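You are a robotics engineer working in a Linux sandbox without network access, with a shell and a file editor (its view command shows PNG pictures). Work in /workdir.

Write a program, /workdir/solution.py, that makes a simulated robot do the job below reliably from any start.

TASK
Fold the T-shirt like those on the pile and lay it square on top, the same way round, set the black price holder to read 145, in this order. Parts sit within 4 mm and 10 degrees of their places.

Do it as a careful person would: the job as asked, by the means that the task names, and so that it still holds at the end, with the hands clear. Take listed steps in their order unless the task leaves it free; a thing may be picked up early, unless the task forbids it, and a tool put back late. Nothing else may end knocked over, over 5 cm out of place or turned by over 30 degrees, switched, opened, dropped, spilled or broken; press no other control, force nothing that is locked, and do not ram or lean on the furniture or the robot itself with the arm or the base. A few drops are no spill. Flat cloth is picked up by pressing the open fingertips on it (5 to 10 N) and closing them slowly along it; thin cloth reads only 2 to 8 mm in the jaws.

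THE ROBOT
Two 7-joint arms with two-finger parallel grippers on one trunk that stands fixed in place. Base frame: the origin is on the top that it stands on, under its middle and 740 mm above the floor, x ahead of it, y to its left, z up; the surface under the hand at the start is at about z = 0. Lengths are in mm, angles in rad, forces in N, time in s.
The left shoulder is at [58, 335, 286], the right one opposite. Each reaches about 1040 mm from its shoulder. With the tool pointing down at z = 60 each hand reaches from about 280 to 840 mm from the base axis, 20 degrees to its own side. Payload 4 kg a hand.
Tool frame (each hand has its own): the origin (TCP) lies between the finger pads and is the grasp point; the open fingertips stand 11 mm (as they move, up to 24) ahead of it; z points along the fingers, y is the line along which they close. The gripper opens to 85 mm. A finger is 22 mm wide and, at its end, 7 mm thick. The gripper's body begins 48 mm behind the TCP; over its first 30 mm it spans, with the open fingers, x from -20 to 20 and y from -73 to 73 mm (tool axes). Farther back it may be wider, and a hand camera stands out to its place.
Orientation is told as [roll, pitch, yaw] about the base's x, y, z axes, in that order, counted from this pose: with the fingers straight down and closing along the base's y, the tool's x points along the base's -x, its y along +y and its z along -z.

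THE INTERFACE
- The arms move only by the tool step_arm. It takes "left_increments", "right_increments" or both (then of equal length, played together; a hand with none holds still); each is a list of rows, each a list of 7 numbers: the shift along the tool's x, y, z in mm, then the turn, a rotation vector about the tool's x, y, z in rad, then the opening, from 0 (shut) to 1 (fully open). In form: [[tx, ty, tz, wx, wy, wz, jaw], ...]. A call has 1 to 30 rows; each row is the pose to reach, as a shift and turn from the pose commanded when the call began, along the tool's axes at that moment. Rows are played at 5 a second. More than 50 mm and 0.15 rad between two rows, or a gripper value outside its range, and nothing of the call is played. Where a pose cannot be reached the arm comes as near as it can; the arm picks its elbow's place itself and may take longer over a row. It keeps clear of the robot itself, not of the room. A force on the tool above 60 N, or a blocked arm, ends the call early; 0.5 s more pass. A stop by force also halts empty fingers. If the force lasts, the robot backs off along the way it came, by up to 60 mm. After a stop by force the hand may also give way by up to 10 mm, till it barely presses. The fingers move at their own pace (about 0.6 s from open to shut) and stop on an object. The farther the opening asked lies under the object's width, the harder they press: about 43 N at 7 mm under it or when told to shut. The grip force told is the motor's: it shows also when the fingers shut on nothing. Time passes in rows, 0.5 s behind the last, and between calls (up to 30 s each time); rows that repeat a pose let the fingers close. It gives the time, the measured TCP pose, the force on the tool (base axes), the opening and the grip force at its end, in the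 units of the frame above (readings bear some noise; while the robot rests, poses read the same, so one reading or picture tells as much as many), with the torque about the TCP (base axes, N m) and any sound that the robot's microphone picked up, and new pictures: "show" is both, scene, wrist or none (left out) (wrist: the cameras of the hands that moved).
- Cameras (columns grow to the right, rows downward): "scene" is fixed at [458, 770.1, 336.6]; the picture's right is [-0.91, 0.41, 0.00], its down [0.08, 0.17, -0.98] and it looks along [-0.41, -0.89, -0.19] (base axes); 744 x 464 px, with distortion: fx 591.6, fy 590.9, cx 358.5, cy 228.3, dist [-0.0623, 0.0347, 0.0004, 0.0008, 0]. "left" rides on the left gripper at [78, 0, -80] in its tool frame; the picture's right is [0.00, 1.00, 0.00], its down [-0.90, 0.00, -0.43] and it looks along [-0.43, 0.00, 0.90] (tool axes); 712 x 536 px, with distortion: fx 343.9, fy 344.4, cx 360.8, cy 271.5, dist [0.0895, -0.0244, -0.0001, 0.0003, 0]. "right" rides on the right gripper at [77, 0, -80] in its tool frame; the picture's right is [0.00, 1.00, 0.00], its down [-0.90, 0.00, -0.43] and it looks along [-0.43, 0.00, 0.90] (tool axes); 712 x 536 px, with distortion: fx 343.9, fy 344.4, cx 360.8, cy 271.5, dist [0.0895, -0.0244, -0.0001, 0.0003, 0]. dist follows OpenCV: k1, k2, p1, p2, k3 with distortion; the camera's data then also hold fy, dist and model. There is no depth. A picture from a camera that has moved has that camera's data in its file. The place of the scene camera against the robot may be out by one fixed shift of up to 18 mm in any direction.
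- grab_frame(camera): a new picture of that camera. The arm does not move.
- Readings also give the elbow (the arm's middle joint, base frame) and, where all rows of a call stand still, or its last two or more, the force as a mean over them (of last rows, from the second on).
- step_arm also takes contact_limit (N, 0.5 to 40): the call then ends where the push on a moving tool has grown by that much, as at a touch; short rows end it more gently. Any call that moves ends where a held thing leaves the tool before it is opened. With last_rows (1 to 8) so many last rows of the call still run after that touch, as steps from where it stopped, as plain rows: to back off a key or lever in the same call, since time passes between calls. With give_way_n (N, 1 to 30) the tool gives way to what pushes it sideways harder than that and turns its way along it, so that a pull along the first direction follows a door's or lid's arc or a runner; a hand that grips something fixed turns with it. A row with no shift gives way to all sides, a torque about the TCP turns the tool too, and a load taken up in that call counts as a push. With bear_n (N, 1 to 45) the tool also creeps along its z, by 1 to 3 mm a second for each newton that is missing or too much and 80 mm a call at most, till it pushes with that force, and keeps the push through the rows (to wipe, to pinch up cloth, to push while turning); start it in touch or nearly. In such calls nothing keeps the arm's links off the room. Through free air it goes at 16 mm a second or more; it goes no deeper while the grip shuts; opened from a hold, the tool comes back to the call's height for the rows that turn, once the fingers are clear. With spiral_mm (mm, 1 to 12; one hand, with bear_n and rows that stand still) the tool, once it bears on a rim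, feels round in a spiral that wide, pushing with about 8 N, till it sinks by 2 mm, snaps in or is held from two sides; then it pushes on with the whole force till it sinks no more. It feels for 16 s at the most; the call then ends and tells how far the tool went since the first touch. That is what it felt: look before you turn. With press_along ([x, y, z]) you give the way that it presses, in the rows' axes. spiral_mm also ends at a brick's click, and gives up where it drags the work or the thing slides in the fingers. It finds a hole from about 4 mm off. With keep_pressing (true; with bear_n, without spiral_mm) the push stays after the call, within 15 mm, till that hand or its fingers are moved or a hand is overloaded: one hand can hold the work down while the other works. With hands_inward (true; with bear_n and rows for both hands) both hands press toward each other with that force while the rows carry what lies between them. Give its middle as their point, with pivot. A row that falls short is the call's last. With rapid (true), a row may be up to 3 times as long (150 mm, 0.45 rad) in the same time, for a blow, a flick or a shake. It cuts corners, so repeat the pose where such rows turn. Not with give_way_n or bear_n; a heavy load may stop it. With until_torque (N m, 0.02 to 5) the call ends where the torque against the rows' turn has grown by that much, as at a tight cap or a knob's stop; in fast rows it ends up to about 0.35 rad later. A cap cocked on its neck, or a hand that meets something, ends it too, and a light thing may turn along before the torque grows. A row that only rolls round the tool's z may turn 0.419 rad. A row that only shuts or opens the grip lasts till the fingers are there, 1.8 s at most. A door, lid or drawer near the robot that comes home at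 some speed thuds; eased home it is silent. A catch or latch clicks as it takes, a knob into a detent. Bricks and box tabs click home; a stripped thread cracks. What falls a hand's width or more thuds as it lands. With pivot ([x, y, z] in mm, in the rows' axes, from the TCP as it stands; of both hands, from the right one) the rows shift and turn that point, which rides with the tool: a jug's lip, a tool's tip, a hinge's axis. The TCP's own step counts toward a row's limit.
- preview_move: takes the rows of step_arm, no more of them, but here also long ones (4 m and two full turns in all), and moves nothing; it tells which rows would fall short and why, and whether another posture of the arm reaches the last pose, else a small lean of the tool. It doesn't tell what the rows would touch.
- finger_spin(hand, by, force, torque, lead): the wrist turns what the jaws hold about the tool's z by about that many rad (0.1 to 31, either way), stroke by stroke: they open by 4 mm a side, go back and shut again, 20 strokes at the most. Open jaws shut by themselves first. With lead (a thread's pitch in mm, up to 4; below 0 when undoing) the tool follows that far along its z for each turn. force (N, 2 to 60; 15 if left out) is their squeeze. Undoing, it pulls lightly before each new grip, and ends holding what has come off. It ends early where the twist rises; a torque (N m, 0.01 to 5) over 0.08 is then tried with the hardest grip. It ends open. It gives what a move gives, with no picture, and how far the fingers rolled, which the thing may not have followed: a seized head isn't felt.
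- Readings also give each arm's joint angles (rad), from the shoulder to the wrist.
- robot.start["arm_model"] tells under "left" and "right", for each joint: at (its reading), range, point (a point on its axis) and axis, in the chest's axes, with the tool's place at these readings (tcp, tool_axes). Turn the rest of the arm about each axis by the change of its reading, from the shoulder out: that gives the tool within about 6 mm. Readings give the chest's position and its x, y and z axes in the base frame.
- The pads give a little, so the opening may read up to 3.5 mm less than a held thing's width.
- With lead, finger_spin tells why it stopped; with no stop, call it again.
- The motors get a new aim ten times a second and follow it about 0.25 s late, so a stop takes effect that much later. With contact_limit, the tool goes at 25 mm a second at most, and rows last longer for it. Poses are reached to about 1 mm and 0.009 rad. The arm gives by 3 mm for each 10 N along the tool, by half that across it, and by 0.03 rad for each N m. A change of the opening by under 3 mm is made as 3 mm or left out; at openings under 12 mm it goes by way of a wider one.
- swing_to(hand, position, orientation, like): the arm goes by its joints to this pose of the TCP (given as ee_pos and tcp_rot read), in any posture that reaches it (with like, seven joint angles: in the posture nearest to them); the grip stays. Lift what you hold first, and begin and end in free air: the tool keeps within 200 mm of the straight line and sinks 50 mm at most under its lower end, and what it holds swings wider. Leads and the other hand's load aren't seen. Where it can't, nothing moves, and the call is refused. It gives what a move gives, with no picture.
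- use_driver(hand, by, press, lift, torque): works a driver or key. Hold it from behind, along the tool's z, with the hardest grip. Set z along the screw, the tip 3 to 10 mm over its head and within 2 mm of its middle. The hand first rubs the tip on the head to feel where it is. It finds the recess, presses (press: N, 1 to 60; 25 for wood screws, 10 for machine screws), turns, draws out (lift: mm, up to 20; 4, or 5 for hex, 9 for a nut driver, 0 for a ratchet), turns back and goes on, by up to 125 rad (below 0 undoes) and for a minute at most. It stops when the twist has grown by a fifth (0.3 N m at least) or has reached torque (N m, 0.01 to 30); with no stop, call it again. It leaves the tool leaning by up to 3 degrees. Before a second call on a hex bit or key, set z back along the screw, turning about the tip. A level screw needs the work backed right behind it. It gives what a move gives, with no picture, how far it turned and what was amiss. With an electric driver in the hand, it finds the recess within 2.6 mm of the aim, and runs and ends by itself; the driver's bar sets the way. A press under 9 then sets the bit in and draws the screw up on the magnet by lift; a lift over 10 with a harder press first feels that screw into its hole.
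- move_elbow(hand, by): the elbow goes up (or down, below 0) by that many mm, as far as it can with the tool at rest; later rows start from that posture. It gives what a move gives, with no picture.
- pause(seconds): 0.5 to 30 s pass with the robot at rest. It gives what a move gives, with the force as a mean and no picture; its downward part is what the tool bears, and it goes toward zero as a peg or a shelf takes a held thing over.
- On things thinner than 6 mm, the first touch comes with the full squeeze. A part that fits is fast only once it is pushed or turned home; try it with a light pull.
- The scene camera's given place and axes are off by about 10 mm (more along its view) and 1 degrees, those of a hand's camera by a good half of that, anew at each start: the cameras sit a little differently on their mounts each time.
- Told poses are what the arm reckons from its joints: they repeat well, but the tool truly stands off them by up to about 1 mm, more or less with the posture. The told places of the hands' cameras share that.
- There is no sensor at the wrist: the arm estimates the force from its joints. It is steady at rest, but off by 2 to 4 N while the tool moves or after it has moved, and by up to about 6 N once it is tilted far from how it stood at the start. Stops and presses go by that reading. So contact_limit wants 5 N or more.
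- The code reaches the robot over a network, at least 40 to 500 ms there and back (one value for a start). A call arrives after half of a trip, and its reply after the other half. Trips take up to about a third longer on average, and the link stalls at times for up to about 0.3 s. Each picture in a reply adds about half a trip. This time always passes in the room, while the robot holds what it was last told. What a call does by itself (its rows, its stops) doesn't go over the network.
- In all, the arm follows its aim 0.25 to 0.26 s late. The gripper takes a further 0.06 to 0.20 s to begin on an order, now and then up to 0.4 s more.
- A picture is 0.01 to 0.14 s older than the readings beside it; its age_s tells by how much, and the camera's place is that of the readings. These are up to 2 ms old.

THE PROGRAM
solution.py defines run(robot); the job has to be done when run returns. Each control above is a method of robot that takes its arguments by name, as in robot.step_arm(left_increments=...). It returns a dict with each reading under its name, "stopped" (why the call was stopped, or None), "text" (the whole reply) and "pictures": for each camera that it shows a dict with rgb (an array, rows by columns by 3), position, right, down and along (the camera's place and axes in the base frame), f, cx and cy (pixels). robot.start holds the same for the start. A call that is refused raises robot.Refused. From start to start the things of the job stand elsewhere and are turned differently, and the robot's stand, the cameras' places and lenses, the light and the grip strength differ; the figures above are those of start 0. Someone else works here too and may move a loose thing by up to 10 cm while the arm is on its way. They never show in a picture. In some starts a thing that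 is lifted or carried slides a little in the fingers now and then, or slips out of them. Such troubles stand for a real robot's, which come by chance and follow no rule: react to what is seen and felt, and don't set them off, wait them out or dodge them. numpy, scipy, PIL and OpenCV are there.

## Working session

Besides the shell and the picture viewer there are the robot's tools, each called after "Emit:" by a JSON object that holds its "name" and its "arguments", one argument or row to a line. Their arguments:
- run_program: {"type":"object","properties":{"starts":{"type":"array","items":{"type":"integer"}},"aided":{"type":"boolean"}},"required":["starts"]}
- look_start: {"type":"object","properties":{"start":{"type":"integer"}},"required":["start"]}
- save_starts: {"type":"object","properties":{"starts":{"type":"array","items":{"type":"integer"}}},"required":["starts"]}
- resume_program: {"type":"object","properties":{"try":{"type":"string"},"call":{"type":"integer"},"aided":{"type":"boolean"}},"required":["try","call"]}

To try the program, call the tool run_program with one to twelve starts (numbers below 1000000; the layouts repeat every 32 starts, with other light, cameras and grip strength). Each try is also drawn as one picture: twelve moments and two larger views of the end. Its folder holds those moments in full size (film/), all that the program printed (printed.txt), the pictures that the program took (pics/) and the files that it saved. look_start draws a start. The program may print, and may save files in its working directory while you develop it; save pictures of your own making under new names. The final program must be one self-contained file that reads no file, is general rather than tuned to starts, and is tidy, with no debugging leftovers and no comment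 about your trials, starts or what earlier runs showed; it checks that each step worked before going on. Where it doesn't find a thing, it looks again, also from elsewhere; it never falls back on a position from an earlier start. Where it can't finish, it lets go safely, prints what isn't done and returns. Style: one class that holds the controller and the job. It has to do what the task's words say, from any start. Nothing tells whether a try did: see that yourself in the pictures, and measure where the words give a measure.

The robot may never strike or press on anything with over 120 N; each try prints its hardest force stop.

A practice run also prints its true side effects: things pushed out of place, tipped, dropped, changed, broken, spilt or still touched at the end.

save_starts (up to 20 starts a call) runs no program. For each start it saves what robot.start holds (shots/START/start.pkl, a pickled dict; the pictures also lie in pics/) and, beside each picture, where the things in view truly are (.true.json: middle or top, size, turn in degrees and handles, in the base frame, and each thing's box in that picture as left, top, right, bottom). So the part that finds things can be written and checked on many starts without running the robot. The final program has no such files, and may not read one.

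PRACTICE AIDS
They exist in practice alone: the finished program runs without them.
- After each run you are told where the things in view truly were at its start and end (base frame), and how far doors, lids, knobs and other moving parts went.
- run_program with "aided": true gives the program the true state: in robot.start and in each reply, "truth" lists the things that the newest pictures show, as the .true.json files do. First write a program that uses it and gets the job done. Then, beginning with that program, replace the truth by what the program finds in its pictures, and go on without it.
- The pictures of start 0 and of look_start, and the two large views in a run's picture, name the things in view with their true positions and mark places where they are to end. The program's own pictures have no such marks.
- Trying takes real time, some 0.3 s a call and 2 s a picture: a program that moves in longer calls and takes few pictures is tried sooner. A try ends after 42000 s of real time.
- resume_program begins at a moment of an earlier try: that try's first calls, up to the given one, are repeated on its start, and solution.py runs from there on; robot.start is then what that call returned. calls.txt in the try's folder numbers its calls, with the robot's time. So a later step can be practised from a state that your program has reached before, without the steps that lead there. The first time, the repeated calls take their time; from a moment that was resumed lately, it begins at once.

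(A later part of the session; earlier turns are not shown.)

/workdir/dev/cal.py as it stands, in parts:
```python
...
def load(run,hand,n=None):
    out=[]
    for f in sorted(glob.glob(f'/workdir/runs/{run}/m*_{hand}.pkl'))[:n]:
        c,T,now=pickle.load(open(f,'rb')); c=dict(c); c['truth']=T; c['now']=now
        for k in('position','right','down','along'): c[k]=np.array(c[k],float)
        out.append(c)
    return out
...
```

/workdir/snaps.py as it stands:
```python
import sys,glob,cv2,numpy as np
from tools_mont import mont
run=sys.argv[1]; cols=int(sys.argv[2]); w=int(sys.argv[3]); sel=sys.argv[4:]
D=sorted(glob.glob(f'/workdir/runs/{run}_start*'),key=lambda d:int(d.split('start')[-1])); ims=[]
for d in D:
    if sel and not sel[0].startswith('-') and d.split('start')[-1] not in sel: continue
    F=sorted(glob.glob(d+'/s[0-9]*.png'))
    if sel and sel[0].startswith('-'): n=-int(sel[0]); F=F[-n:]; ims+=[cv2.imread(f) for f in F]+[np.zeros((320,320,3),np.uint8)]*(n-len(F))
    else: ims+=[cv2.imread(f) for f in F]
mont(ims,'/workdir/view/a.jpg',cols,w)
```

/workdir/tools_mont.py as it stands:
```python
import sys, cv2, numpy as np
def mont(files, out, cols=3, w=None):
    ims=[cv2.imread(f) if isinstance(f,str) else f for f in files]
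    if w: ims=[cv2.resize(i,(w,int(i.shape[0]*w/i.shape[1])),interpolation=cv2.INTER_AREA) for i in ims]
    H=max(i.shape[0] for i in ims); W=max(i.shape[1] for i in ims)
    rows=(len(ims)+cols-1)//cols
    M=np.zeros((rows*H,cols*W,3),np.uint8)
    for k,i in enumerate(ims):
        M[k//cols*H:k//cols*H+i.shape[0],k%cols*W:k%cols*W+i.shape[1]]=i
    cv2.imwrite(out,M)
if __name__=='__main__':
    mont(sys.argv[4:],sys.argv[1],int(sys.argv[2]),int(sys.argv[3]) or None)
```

```bash
cd /workdir; python snaps.py 034 4 440; grep -vE "grab" runs/034*/log.txt | cut -c1-190 | tail -50
```

```text
lane -254.27850877192984 558.0
[1] step t=108.1 T=13 l[369,-125,400][1.57,-0.12,-0.0]F[0,1,2]g85.2 r[370,-385,400][-1.57,-0.12,0.0]F[0,3,1]g85.2  
[2] swin t=113.8 T=17 r[370,-384,400][-1.57,-0.12,-0.0]F[-1,0,2]g85.2  
FIT (np.float64(1.0), 33, np.float64(1.081408))
[ 168.35 -232.74   -0.12]
DO grips
pick cost 1.8 worst 0.3 l [-0.11,-0.0,0.0] [-0.11,-0.0,0.0] [-0.11,-0.01,0.01] [-0.1,-0.02,0.05] [-0.09,-0.1,0.29] [-0.1,-0.14,0.31] ; r [-0.37,-0.11,0.0] [-0.38,-0.42,0.01] [-0.38,-0.1,0.01
[5] step t=119.6 T=24 l[208,-98,80][-0.11,0.0,0.0]F[-3,0,-1]g30.1 r[501,-47,82][-0.37,-0.11,0.0]F[-1,2,2]g30.1  
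[6] step t=121.7 T=30 l[207,-99,8][-0.11,0.0,0.0]F[-3,1,0]g30.1 r[501,-47,7][-0.38,-0.42,0.01]F[0,0,2]g30.1  
[7] step t=123.9 T=44 l[207,-100,1][-0.12,0.0,-0.01]F[-3,2,8]g30.4 r[501,-46,6][-0.38,-0.42,0.01]F[0,-2,8]g30.4  
[8] step t=130.7 T=95 l[208,-102,2][-0.12,0.01,-0.01]F[-2,0,8]g2.8 r[500,-45,6][-0.37,-0.42,0.01]F[-1,-1,9]g2.8  
[9] step t=134.3 T=131 l[195,-191,9][-0.11,-0.18,0.41]F[-4,-1,-2]g2.8 r[463,-313,17][-0.37,-0.06,0.38]F[-2,1,2]g2.8  
[10] step t=135.5 T=140 l[195,-191,10][-0.11,-0.17,0.41]F[-4,0,0]g30.1 r[463,-313,17][-0.37,-0.06,0.38]F[-2,2,2]g29.4  
[11] step t=136.7 T=146 l[193,-210,88][-0.11,-0.21,0.41]F[-3,-1,-1]g29.4 r[461,-334,97][-0.38,-0.02,0.38]F[0,2,-1]g29.4  
[12] step t=140.8 T=148 l[370,-103,399][1.57,-0.12,0.0]F[-2,0,-2]g85.2 r[369,-362,401][-1.57,-0.11,0.0]F[2,1,0]g85.2  
DO grips
pick cost 14.1 worst 2.8 l [0.13,-0.36,-0.19] [0.14,-0.3,-0.02] [0.14,-0.21,-0.04] [0.14,-0.19,-0.08] [0.15,-0.11,-0.27] [0.15,-0.11,-0.36] ; r [-1.0,0.39,-0.24] [-1.02,0.5,-0.01] [-1.02,0.1
[15] step t=146.1 T=155 l[174,-371,79][0.13,-0.36,-0.19]F[-1,1,-1]g29.4 r[483,-453,78][-1.0,0.39,-0.24]F[0,3,1]g30.1  
[16] swin t=148.0 T=156 r[482,-455,81][-1.0,0.4,-0.24]F[-1,1,0]g30.1  
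[17] step t=150.2 T=161 l[173,-372,8][0.14,-0.3,-0.02]F[-3,-2,0]g29.4 r[480,-452,7][-1.03,0.5,-0.01]F[-4,1,6]g30.1  
[18] step t=152.4 T=180 l[173,-373,5][0.14,-0.3,-0.02]F[0,0,8]g30.1 r[480,-452,7][-1.03,0.5,-0.01]F[-3,1,7]g30.1  
[19] step t=154.8 T=206 l[171,-373,5][0.14,-0.3,-0.02]F[-3,3,10]g3.1 r[481,-453,8][-1.03,0.5,-0.01]F[-2,0,10]g2.5  
[20] step t=158.3 T=245 l[183,-276,9][0.14,-0.1,-0.37]F[1,-1,2]g3.1 r[503,-271,19][-1.04,0.3,-0.24]F[-2,0,3]g2.5  
[21] step t=159.3 T=255 l[182,-275,8][0.14,-0.1,-0.37]F[0,0,4]g30.4 r[503,-270,19][-1.04,0.3,-0.24]F[-2,1,3]g30.4  
[22] step t=160.4 T=263 l[185,-255,87][0.14,-0.1,-0.39]F[2,1,1]g30.1 r[505,-250,100][-1.04,0.31,-0.24]F[-1,1,1]g30.4  
[23] step t=164.2 T=266 l[370,-102,400][1.57,-0.12,-0.0]F[-2,-1,0]g84.9 r[370,-362,401][-1.57,-0.12,0.0]F[1,1,1]g85.2  
DO grips
pick cost 3.9 worst 0.1 l [-1.69,0.13,0.08] [-1.69,0.13,0.04] [-1.68,0.13,0.08] [-1.66,0.21,0.21] [-1.65,0.27,0.28] [-1.64,0.13,0.1] [-1.63,0.11,0.19] [-1.61,0.27,0.34] [-1.59,0.21,0.46] ; r
[26] step t=173.9 T=277 l[560,-210,80][-1.69,0.14,0.07]F[-1,1,-1]g34.1 r[534,-348,79][-1.72,-0.06,-0.0]F[-1,1,1]g34.4  
[27] step t=175.1 T=280 l[562,-208,9][-1.69,0.13,0.04]F[1,0,0]g34.1 r[533,-348,8][-1.72,-0.07,-0.0]F[-2,2,2]g34.4  
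[28] step t=177.3 T=299 l[563,-210,3][-1.69,0.13,0.04]F[0,2,7]g34.4 r[533,-347,1][-1.72,-0.07,-0.0]F[-2,0,9]g34.7  
[29] step t=179.9 T=326 l[562,-212,3][-1.69,0.14,0.04]F[-1,1,8]g3.1 r[533,-347,2][-1.72,-0.08,-0.0]F[-2,1,8]g2.5  
[30] step t=185.9 T=391 l[298,-176,19][-1.6,0.12,0.45]F[1,-1,0]g3.1 r[280,-317,22][-1.96,-0.05,-0.14]F[2,2,1]g2.5  
[31] step t=187.1 T=404 l[298,-176,19][-1.6,0.12,0.45]F[0,-1,0]g34.1 r[280,-317,22][-1.96,-0.05,-0.14]F[2,2,0]g34.4  
[32] step t=188.6 T=416 l[278,-174,99][-1.57,0.52,0.37]F[2,-1,0]g34.1 r[261,-315,102][-2.01,0.24,0.07]F[2,0,2]g34.4  
[33] step t=195.3 T=424 l[341,-124,305][0.59,0.08,0.11]F[-3,0,-2]g85.2 r[371,-363,398][-1.57,-0.12,-0.0]F[-1,2,1]g85.2  
[34] step t=197.9 T=426 l[370,-103,400][1.57,-0.12,-0.0]F[-1,-2,-2]g85.2 r[371,-362,401][-1.58,-0.12,-0.0]F[-1,2,2]g85.2  
[35] swin t=201.0 T=429 l[371,-103,400][1.57,-0.12,0.0]F[0,-2,-2]g85.2  
own [[349, -285, 4], [345, -255, 12], [335, -311, 28], [365, -272, 5]] neck [263.0, -237.0, 12.0] open 0.27 top 50.0 corners [[472, -377, 9], [503, -216, 16], [278, -169, 5], [262, -297, 24]
```

View /workdir/view/a.jpg

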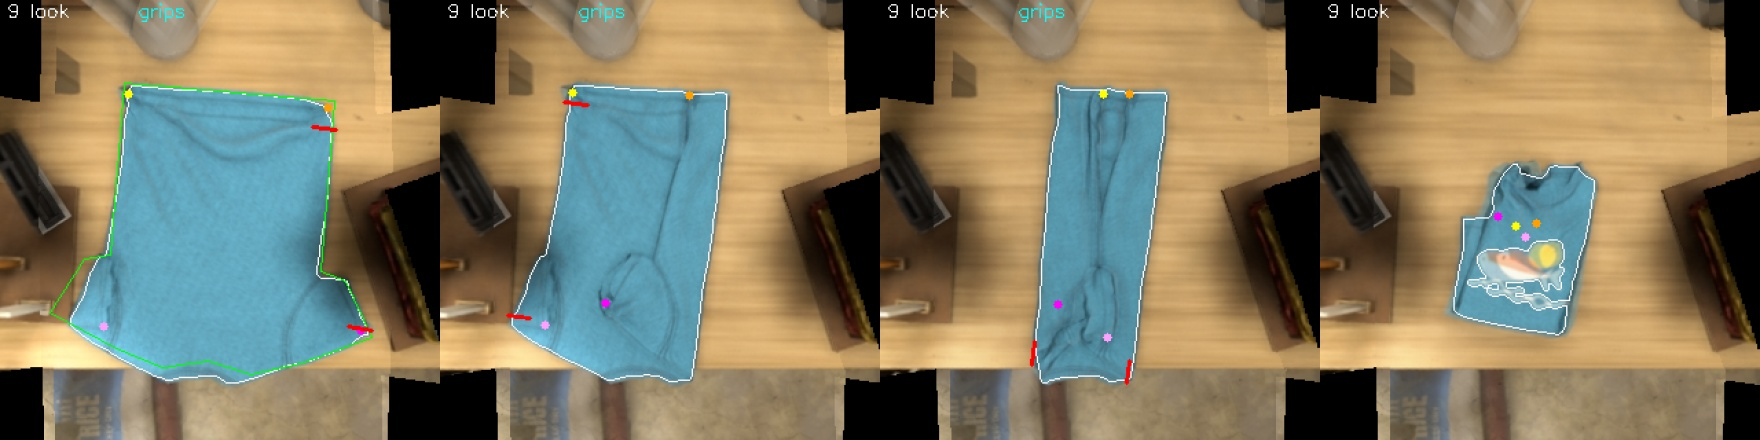

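```bash
cd /workdir && cat > pics.py <<'E'
import sys,glob,pickle,cv2
from tools_mont import mont
# pics.py RUNDIR n cols w [x,y,w,h]
F=sorted(glob.glob(f'/workdir/runs/{sys.argv[1]}*/m*.pkl'))[-int(sys.argv[2]):]; ims=[pickle.load(open(f,'rb'))[0]['rgb'][...,::-1] for f in F]
if len(sys.argv)>5: x,y,w,h=map(int,sys.argv[5].split(',')); ims=[i[y:y+h,x:x+w] for i in ims]
mont(ims,'/workdir/view/b.jpg',int(sys.argv[3]),int(sys.argv[4])); print([f.split('/')[-1] for f in F])
E
python pics.py 034 4 4 450 190,110,380,230
```

```text
['m024_left.pkl', 'm025_right.pkl', 'm036_left.pkl', 'm037_right.pkl']
```

View /workdir/view/b.jpg

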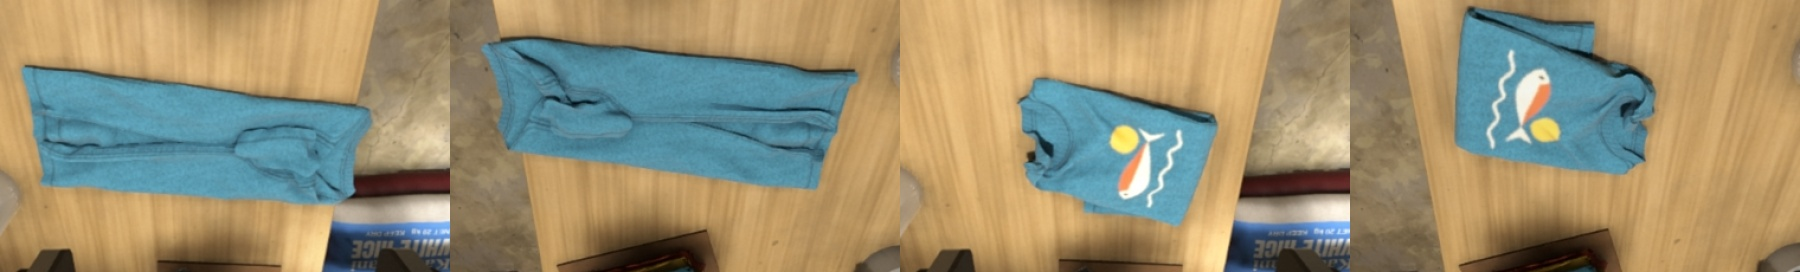

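```bash
cd /workdir && ls && wc -l dev/*.py
```

```text
__pycache__
dev
last.sh
pics
pics.py
runs
shots
show.sh
snaps.py
solution.py
start0
summ.sh
tools_grid.py
tools_list.py
tools_mont.py
tools_v.py
view
  154 dev/bot.py
   58 dev/cal.py
    7 dev/exp.py
   30 dev/exp031.py
 1008 dev/job.py
   50 dev/kin.py
   23 dev/plotlay.py
   97 dev/rig.py
   94 dev/see.py
   15 dev/t1.py
   14 dev/t2.py
   12 dev/t3.py
   22 dev/t4.py
   15 dev/t5.py
   16 dev/ws.py
 1615 total
```

```bash
cd /workdir && sed -n 1,420p dev/job.py
```

```text
"""Folds a T-shirt onto its pile, then sets a price holder to 145."""
import itertools

import cv2
import numpy as np
from scipy.spatial.transform import Rotation

HANDS = ("left", "right")
OTHER = {"left": "right", "right": "left"}
SIDE = {"left": 1.0, "right": -1.0}
UP = np.array([0.0, 0.0, 1.0])

# The arm, in mm. The hand is a set of balls: place from the shut fingertips in tool axes, and radius.
TIP = 24.0
UPPER_ARM, FOREARM, WRIST = 420.8, 314.4, 309.5
HAND_BALLS = np.array([[0, 0, -275, 46], [0, 0, -215, 46], [0, 0, -160, 46], [0, 0, -115, 40],
                       [78, 28, -115, 24], [78, -28, -115, 24], [0, 44, -88, 24], [0, -44, -88, 24], [0, 28, -48, 17], [0, -28, -48, 17],
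                       [0, 20, -14, 12], [0, -20, -14, 12]], float)
RADII = np.r_[np.full(9, 50.0), HAND_BALLS[:, 3]]
CAMERA, SIGHT = np.array([78.0, 0.0, -104.0]), np.array([-0.28, 0.0, 0.96])
SURVEY = {"left": [[380, 200, 380, -1.57, 0, 0], [350, 130, 300, -0.6, -0.1, 0.3], [430, 100, 340, 0, 0, 0],
                   [400, 100, 300, 0.8, 0.35, 0], [350, 120, 380, 1.57, 0, -0.1]],
          "right": [[330, -330, 400, -1.57, 0, 0.15], [330, -400, 300, -0.6, -0.1, -0.3], [430, -480, 340, 0, 0, 0],
                    [400, -420, 300, 0.8, 0.35, 0], [380, -400, 380, 1.57, 0, 0]]}
CELL = 2.0
GRID = np.stack(np.meshgrid(np.arange(-80, 780, CELL), np.arange(-820, 820, CELL), indexing="ij"), -1)

# Half of the flat shirt's outline, from the middle of its hem; half the sides of a folded one, and the pile's top.
HALF_SHIRT = np.array([[0, 153], [250, 153], [260, 190], [340, 235], [385, 135], [408, 65], [392, 0]], float)
SHIRT = np.r_[HALF_SHIRT, HALF_SHIRT[-2::-1] * [1, -1]]
FOLDED, PILE_TOP, CREASE = np.array([114.5, 94.5]), 66.0, 90.0

PRICE = "145"
PITCH, SLOT_DEPTH, TILE_HEIGHT, TILE_TOP, TILE_GRIP = 48.0, 16.0, 58.0, 64.0, 20.0


def unit(v):
    v = np.asarray(v, float)
    return v / np.maximum(np.linalg.norm(v, axis=-1, keepdims=True), 1e-9)


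def bearing(v):
    return np.arctan2(v[..., 1], v[..., 0])


def heading(angle):
    return np.stack([np.cos(angle), np.sin(angle)], -1)


def across(v):
    return np.stack([-v[..., 1], v[..., 0]], -1)


def wrap(angle):
    return (angle + np.pi) % (2 * np.pi) - np.pi


def axes(pose):
    """Tool axes (as columns) of poses [x, y, z, yaw, lean, side lean].

    x, y, z is the point between the shut fingertips and yaw the side on which the camera
    stands. The fingers point down, leaning toward the camera's side and to the left of it.
    """
    pose = np.asarray(pose, float)
    flat = pose.reshape(-1, pose.shape[-1])
    zero = np.zeros(len(flat))
    turn = Rotation.from_rotvec(np.c_[zero, zero, flat[:, 3]]) * Rotation.from_rotvec(np.c_[flat[:, 5], -flat[:, 4], zero])
    return (turn.as_matrix() * [1, -1, -1]).reshape(pose.shape[:-1] + (3, 3))


def as_pose(tip, turn, about):
    """The pose with these tool axes whose yaw lies nearest to about."""
    z = turn[:, 2]
    lean = unit(z[:2]) * np.arccos(np.clip(-z[2], -1, 1))
    yaw = about + wrap(bearing(Rotation.from_rotvec([-lean[1], lean[0], 0]).apply(turn[:, 0])) - about)
    return np.r_[tip, yaw, lean @ heading(yaw), lean @ heading(yaw + np.pi / 2)]


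def frames(places):
    """Axes (as columns) of things at places [x, y, z, yaw, pitch, roll]."""
    return Rotation.from_euler("ZYX", np.array(places)[..., 3:6]).as_matrix()


def raised(flat, z):
    return np.concatenate([flat, np.broadcast_to(z, flat.shape[:-1])[..., None]], -1)


def placed(points, place):
    """Flat points of a thing at [x, y, turn], in the base frame."""
    points = np.asarray(points, float)
    return place[:2] + points[..., :1] * heading(place[2]) + points[..., 1:2] * across(heading(place[2]))


def local(points, place):
    off = np.asarray(points, float)[..., :2] - place[:2]
    return np.stack([off @ heading(place[2]), off @ across(heading(place[2]))], -1)


def is_blue(rgb):
    r, g, b = np.moveaxis(rgb.astype(np.float32), -1, 0)
    return (b > 1.25 * r + 4) & (g > 1.15 * r + 2) & (b < 1.75 * g + 4) & (g < 1.3 * b)


def patches(mask, least):
    """The mask's patches of at least so many square mm, filled, the largest first."""
    outlines = cv2.findContours(cv2.morphologyEx(mask.astype(np.uint8), cv2.MORPH_OPEN, np.ones((3, 3))), cv2.RETR_EXTERNAL, cv2.CHAIN_APPROX_NONE)[0]
    outlines = sorted((o for o in outlines if cv2.contourArea(o) * CELL ** 2 > least), key=cv2.contourArea, reverse=True)
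    return [cv2.drawContours(np.zeros(mask.shape, np.uint8), [o], 0, 1, -1) > 0 for o in outlines]


def ring(hx, hy, z, x=0.0):
    corners = np.array([[x - hx, -hy, z], [x + hx, -hy, z], [x + hx, hy, z], [x - hx, hy, z]], float)
    return np.stack([corners, np.roll(corners, -1, 0)], 1)


# Edges of the holder and of a tile, from the middle of their tops. A digit reads along x and faces -y.
HOLDER = np.concatenate([ring(78, 25, -23), ring(78, 25, -23), ring(75, 16, -18), ring(72, 10.5, 0)]
                        + [ring(19.6, 4.2, 0, x) for x in (-PITCH, 0, PITCH)])
TILE = np.concatenate([ring(18, 3, 0), ring(18, 3, 0), np.stack([ring(18, 3, 0)[:, 0], ring(18, 3, -38)[:, 0]], 1)])


def joined(*wishes):
    return {hand: [wish for part in wishes for wish in part[hand]] for hand in wishes[0]}


def aim(point, z, turn=0.0, lean=(0.0, 0.0), free=(0.3, 0.6, 0.5)):
    """A wish for the planner: the fingertips' place, the turn of the yaw since the wish before, the
    lean in base axes, and how freely (rad) yaw, lean and side lean may differ from these."""
    return np.r_[point[:2], z, turn, lean, free]


def note(*a):
    pass


class Job:
    def __init__(self, robot):
        self.robot = robot
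        self.now = robot.start
        chest = np.array(robot.start["chest position"], float)
        model = robot.start["arm_model"]
        self.shoulder = {h: chest + [*model[h]["point"][0][:2], model[h]["point"][1][2]] for h in HANDS}
        self.jaw = {h: 1.0 for h in HANDS}
        self.mount = {h: np.zeros(6) for h in HANDS}
        self.boxes = {"stand": (chest[0] - 40, chest[1], 0.0, 95, 75, 700)}

    # ------------------------------------------------------------------ moving

    def call(self, control, **arguments):
        reply = getattr(self.robot, control)(**arguments)
        if "left_ee_pos" in reply:
            self.now = reply
        return reply

    def tool(self, hand):
        turn = Rotation.from_euler("xyz", self.now[hand + "_tcp_rot"]).as_matrix() * [-1, 1, -1]
        return np.array(self.now[hand + "_ee_pos"], float), turn

    def pose(self, hand):
        tcp, turn = self.tool(hand)
        joints = self.now[hand + "_joint angles"]
        about = -SIDE[hand] * (joints[0] + joints[2] * np.cos(joints[1]) + joints[6] + joints[4] * np.cos(joints[5]))
        return as_pose(tcp + TIP * turn[:, 2], turn, about)

    def rows(self, hand, track):
        tcp, turn = self.tool(hand)
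        goal = axes(track)
        shift = (track[:, :3] - TIP * goal[:, :, 2] - tcp) @ turn
        return np.c_[shift, Rotation.from_matrix(turn.T @ goal).as_rotvec(), track[:, 6]].tolist()

    def move(self, *ways, speed=210.0, **options):
        """Moves through ways, each a dict from hand to pose, with the opening as a seventh number."""
        hands = [h for h in HANDS if any(h in way for way in ways)]
        at = {h: np.r_[self.pose(h), self.jaw[h]] for h in hands}
        track = {h: [] for h in hands}
        for way in ways:
            goal = {h: np.r_[way.get(h, ()), at[h][len(way.get(h, ())):]] for h in hands}
            count = 1
            for h in hands:
                change = goal[h] - at[h]
                turn = abs(change[3]) + np.linalg.norm(change[4:6])
                count = max(count, int(np.ceil(5 * max(np.linalg.norm(change[:3]) / speed, turn / 0.62))))
            for h in hands:
                track[h].extend(np.linspace(at[h], goal[h], count + 1)[1:])
            at = goal
        for first in range(0, len(track[hands[0]]), 30):
            part = {h: np.array(track[h][first:first + 30]) for h in hands}
            reply = self.call("step_arm", **{h + "_increments": self.rows(h, part[h]) for h in hands}, **options)
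            self.jaw.update({h: part[h][-1, 6] for h in hands})
            if reply["stopped"] or "out of reach" in reply["text"]:
                return False
        return True

    def grip(self, hands, opening, **options):
        return self.move({h: np.r_[self.pose(h), opening] for h in hands}, **options)

    # ------------------------------------------------------------------ planning

    def posture(self, hand, poses):
        """Elbow, wrist and tool axes with the elbow up, and how far the arm is stretched, bent and rolled."""
        turn = axes(poses)
        shoulder = self.shoulder[hand]
        wrist = poses[..., :3] - (WRIST + TIP) * turn[..., 2]
        span = np.linalg.norm(wrist - shoulder, axis=-1, keepdims=True)
        along = (wrist - shoulder) / span
        part = np.minimum((span ** 2 + UPPER_ARM ** 2 - FOREARM ** 2) / (2 * span), UPPER_ARM - 1)
        elbow = shoulder + along * part + unit(UP - along * along[..., 2:]) * np.sqrt(UPPER_ARM ** 2 - part ** 2)
        forearm = np.einsum("...i,...ij->...j", unit(wrist - elbow), turn)
        about = poses[..., 3] - bearing(wrist - shoulder)
        roll = about + wrap(bearing(forearm) - about)
        return elbow, wrist, turn, span[..., 0], np.arccos(np.clip(forearm[..., 2], -1, 1)), roll

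    def strain(self, poses):
        """By how much (mm) both arms' poses leave their reach or come too near to anything; zero is good."""
        found, balls = [], {}
        boxes = np.array(list(self.boxes.values()), float)
        for hand in HANDS:
            elbow, wrist, turn, span, bend, roll = self.posture(hand, poses[hand])
            shoulder, elbow, wrist = self.shoulder[hand], elbow[..., None, :], wrist[..., None, :]
            tool = poses[hand][..., None, :3] + np.einsum("...ij,kj->...ki", turn, HAND_BALLS[:, :3])
            balls[hand] = np.concatenate([shoulder + (elbow - shoulder) * np.linspace(0, 1, 5)[:, None],
                                          elbow + (wrist - elbow) * np.linspace(0.25, 1, 4)[:, None], tool], -2)
            found.append(np.stack([262 - span, span - 712, 200 * (bend - 1.93), 200 * (0.25 - bend), 200 * (abs(roll) - 2.7),
                                   150 - np.linalg.norm(wrist[..., 0, :2] - shoulder[:2], axis=-1)], -1))
            found.append((HAND_BALLS[:, 3] + 6 - tool[..., 2])[..., :-2])
            for column in self.shoulder.values():
                off = tool - column
                off[..., 2] = np.maximum(off[..., 2], 0)
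                found.append(HAND_BALLS[:, 3] + 66 - np.linalg.norm(off, axis=-1))
            off = tool[..., None, :2] - boxes[:, :2]
            out = np.stack([abs((off * heading(boxes[:, 2])).sum(-1)) - boxes[:, 3],
                            abs((off * across(heading(boxes[:, 2]))).sum(-1)) - boxes[:, 4], tool[..., 2:] - boxes[:, 5]], -1)
            distance = np.linalg.norm(np.maximum(out, 0), axis=-1) + np.minimum(out.max(-1), 0)
            found.append(HAND_BALLS[:, 3] + 8 - distance.min(-1))
        apart = np.linalg.norm(balls["left"][..., None, :] - balls["right"][..., None, :, :], axis=-1) - RADII - RADII[:, None]
        found.append(25 - apart.min(-1))
        return np.maximum(np.concatenate(found, -1), 0)

    def strain_of(self, hand, poses):
        """The worst strain in each of one hand's poses, with the other hand where it is."""
        return self.strain({hand: poses, OTHER[hand]: np.broadcast_to(self.pose(OTHER[hand]), poses.shape)}).max(-1)

    def lean_to_reach(self, hand, points):
        """The least lean, straight from or to the shoulder, that brings each point within the arm's reach."""
        off, tilt = points[:, :3] - self.shoulder[hand], np.linspace(-1.3, 1.3, 27)[:, None]
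        out = np.linalg.norm(off[:, :2], axis=1) - (WRIST + TIP) * np.sin(tilt)
        span = np.hypot(out, off[:, 2] + (WRIST + TIP) * np.cos(tilt))
        return unit(off[:, :2]) * tilt[(20 * abs(tilt) + np.max([0 * out, 265 - span, span - 710, 150 - out], 0)).argmin(0)]

    def plan(self, wishes, yaws=None):
        """Chooses the tool orientations for lists of wishes (see aim), one list a hand.

        A hand in yaws starts afresh at its first wish, with that yaw or the opposite one; any other goes on
        from where it is. Returns the cost, the worst strain and the ways.
        """
        yaws = yaws or {}
        hands = list(wishes)
        wish = np.array([wishes[h] for h in hands], float)
        here = {h: self.pose(h) for h in HANDS}
        starts = []
        for hand, first in zip(hands, wish[:, 0]):
            ahead = bearing(first[:3] - self.shoulder[hand])
            options = [here[hand][3]]
            if hand in yaws:
                options = ahead + wrap(2 * (yaws[hand] - ahead)) / 2 + np.array([-np.pi, 0, np.pi])
                options = options[np.argsort(abs(options + wish[hands.index(hand), :, 3].sum() / 2 - ahead))[:2]]
            starts.append(options)

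        def poses_of(x, start):
            change = x.reshape(len(x), len(hands), -1, 3) * wish[..., 6:]
            yaw = np.array(start)[:, None] + np.cumsum(wish[..., 3] + change[..., 0], -1)
            lean = np.stack([(wish[..., 4:6] * heading(yaw)).sum(-1), (wish[..., 4:6] * across(heading(yaw))).sum(-1)], -1)
            place = np.broadcast_to(wish[..., :3], yaw.shape + (3,))
            return np.concatenate([place, yaw[..., None], lean + change[..., 1:]], -1)

        def residuals(x, start):
            ways = poses_of(x, start)
            poses = {}
            for hand in HANDS:
                way = ways[:, hands.index(hand)] if hand in hands else np.broadcast_to(here[hand], ways[:, 0].shape)
                before = way[:, :1] if hand in yaws else np.broadcast_to(here[hand], way[:, :1].shape)
                poses[hand] = np.concatenate([way, (way + np.concatenate([before, way[:, :-1]], 1)) / 2], 1)
            smooth = np.diff(ways[..., 4:], axis=2).reshape(len(x), -1)
            return np.c_[x, smooth, self.strain(poses).reshape(len(x), -1) / 3]

        best, reaching = None, np.array([self.lean_to_reach(h, points) for h, points in zip(hands, wish)])
        for start in itertools.product(*starts):
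            facing = heading(np.array(start)[:, None] + np.cumsum(wish[..., 3], -1))
            x = np.stack([0 * facing[..., 0], (reaching * facing).sum(-1), (reaching * across(facing)).sum(-1)], -1)
            x = np.clip(x / wish[..., 6:], -2, 2).ravel()
            for _ in range(30):
                r = residuals(x + np.r_[np.zeros((1, len(x))), 1e-3 * np.eye(len(x))], start)
                slope = (r[1:] - r[0]) / 1e-3
                steps = np.array([np.linalg.solve(slope @ slope.T + damping * np.eye(len(x)), slope @ r[0]) for damping in (0, 10, 100, 1e3, 1e4)])
                steps /= np.maximum(1, 2.5 * abs(steps * wish[..., 6:].ravel()).max(1, keepdims=True))
                trials = x - np.concatenate([steps, 0.3 * steps, 0.1 * steps, 0 * steps[:1]])
                costs = (residuals(trials, start) ** 2).sum(1)
                x = trials[costs.argmin()]
                if costs.min() > 0.997 * costs[-1] - 0.01:
                    break
            if best is None or costs.min() < best[0]:
                worst = 3 * residuals(x[None], start)[0, len(x) + 2 * wish[:, 1:, 0].size:].max()
                best = costs.min(), worst, [dict(zip(hands, way)) for way in poses_of(x[None], start)[0].swapaxes(0, 1)]
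        return best

    def swing(self, hand, pose):
        """Goes by the joints to a pose, into the posture with the elbow up."""
        elbow, wrist, turn, _, bend, roll = self.posture(hand, pose)
        upper, forearm = unit(elbow - self.shoulder[hand]), unit(wrist - elbow)
        normal = unit(np.cross(upper, forearm))
        outward = heading(bearing(wrist - self.shoulder[hand]))
        like = [-SIDE[hand] * bearing(outward), np.arctan2(upper[:2] @ outward, upper[2]), 0, np.arccos(upper @ forearm),
                SIDE[hand] * np.arctan2(turn[:, 2] @ normal, turn[:, 2] @ np.cross(normal, forearm)), bend, -SIDE[hand] * roll]
        try:
            self.call("swing_to", hand=hand, position=(pose[:3] - TIP * turn[:, 2]).tolist(), like=[float(q) for q in like],
                      orientation=Rotation.from_matrix(turn * [-1, 1, -1]).as_euler("xyz").tolist())
        except self.robot.Refused:
            return False
        return True

    def travel(self, goal):
        """Takes empty hands to poses through free air, and leaves their elbows up."""
        here = {h: self.pose(h) for h in HANDS}
        there = {h: goal.get(h, here[h])[:6] for h in HANDS}
        routes = [[there]] + [[{**here, h: there[h]}, there] for h in HANDS]
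        for first, second in (HANDS, HANDS[::-1]):
            aside = np.r_[self.shoulder[first][:2] + [330, SIDE[first] * 60], 330, (here[first][3] + there[first][3]) / 2, 0, 0]
            routes.append([{first: aside, second: here[second]}, {first: aside, second: there[second]}, there])

        def cost(route):
            track = {h: np.concatenate([np.linspace(a[h], b[h], 9) for a, b in zip([here] + route, route)]) for h in HANDS}
            return self.strain(track).max() + 2 * len(route)

        above = {h: there[h] + [0, 0, max(0, 170 - there[h][2]), 0, 0, 0] for h in HANDS}
        routes += [[{h: above[h] if way[h] is there[h] else way[h] for h in HANDS} for way in route] + [there] for route in routes]
        route = min(routes, key=cost)
        if not self.move(*[{h: np.r_[way[h], goal.get(h, here[h])[6:]] for h in HANDS} for way in route]):
            for hand in goal:
                self.swing(hand, there[hand])
        for hand in goal:
            if np.linalg.norm(self.posture(hand, self.pose(hand))[0] - self.now[hand + "_elbow"]) > 70:
                self.swing(hand, there[hand])

    # ------------------------------------------------------------------ cloth

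    def holds(self, hands):
        return all(self.jaw[h] == 0 and self.now[h + "_finger_gap"] > 0.7 for h in hands)

    def pinch(self, way, opening):
        """Presses the open fingertips on cloth at the poses in way and shuts them slowly."""
        near = {h: np.r_[p[:3] - 8 * axes(p)[:, 2], p[3:6], opening] for h, p in way.items()}
        self.move({h: p + [0, 0, 22, 0, 0, 0, 0] for h, p in near.items()}, near)
        self.move(*[{h: self.pose(h) for h in way}] * 8, bear_n=8)
        self.move(*[{h: np.r_[self.pose(h), share * opening] for h in way} for share in (0.75, 0.5, 0.25, 0, 0)], bear_n=8)

    def plan_pick(self, grips, onward):
        """Plans pinches at grips (for each hand, a point and the way into the cloth) and the wishes after them."""
        wishes = {h: [aim(point, 80), aim(point, 0, free=(0.05, 0.6, 0.05)), *onward[h]] for h, (point, inward) in grips.items()}
        return self.plan(wishes, {h: bearing(inward) + np.pi / 2 for h, (_, inward) in grips.items()})

    def pick(self, grips, onward, opening=0.4):
        """Pinches the cloth at grips, a little farther in where the jaws come up empty."""
        plan = self.plan_pick(grips, onward)
        note("pick", plan)
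        if plan[1] > 30:
            return False
        hover, down = plan[2][:2]
        self.travel({h: np.r_[pose, opening] for h, pose in hover.items()})
        for deeper in (0, 9, 20):
            empty = [h for h in grips if not self.holds([h])]
            if empty:
                if deeper:
                    self.move({h: np.r_[hover[h], opening] for h in empty})
                self.pinch({h: down[h] + np.r_[deeper * grips[h][1], 0, 0, 0, 0] for h in empty}, opening)
        return self.holds(grips)

    def carry(self, wishes, **options):
        plan = self.plan(wishes)
        note("carry", plan)
        self.move(*plan[2], **options)
        return self.holds(wishes)

    def drop(self, hands=HANDS):
        """Opens those of the hands that are shut and takes them up."""
        shut = [h for h in hands if self.jaw[h] == 0]
        if shut:
            self.grip(shut, 0.4)
            self.carry({h: [aim(self.pose(h), self.pose(h)[2] + 90)] for h in shut})

    def put_down(self):
        """Lowers whatever cloth is still held onto the lane, and lets go."""
        holding = [h for h in HANDS if self.holds([h]) and self.pose(h)[2] > 130]
        self.drop([h for h in HANDS if not self.holds([h])])
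        if len(holding) == 1:
            self.stand_by(OTHER[holding[0]])
        if holding:
            self.carry({h: [aim([x, self.lane + SIDE[h] * (120 * len(holding) - 120)], z) for x, z in ((400, self.pose(h)[2]), (330, 110))] for h in holding})
        self.drop()

    def clearance(self, point):
        """The lowest height at which fingertips pass over the things near a point."""
        return max([0] + [box[5] + 30 for box in self.boxes.values() if box[5] < 200 and (abs(local(point, np.array(box[:3]))) - box[3:5]).max() < 28])

    def pair(self, middle, turn, span, z, change=0.0):
        """Wishes for both hands, span apart round middle; turn is that of the line between them, from the y axis."""
        points = {h: middle + SIDE[h] * span / 2 * across(heading(turn)) for h in HANDS}
        return {h: [aim(point, max(z, self.clearance(point)), change)] for h, point in points.items()}

    def span(self):
        return np.linalg.norm(self.pose("left")[:3] - self.pose("right")[:3])

    def hoist(self, points, turn, z):
        """Wishes that take the cloth up from two points till it hangs over the lane, not quite taut."""
        left, right = points["left"][:2], points["right"][:2]
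        span, middle = np.linalg.norm(left - right) - 20, np.array([400, self.lane])
        change = turn - wrap(bearing(left - right) - np.pi / 2)
        first = {h: [aim(points[h][:2] + SIDE[h] * 10 * unit(right - left), points[h][2] + 70)] for h in HANDS}
        return joined(first, *[self.pair(middle + (1 - share) * ((left + right) / 2 - middle), turn - (1 - share) * change, span, height * z, change / 3)
                               for share, height in ((1 / 3, 0.6), (2 / 3, 0.9), (1, 1))])
```

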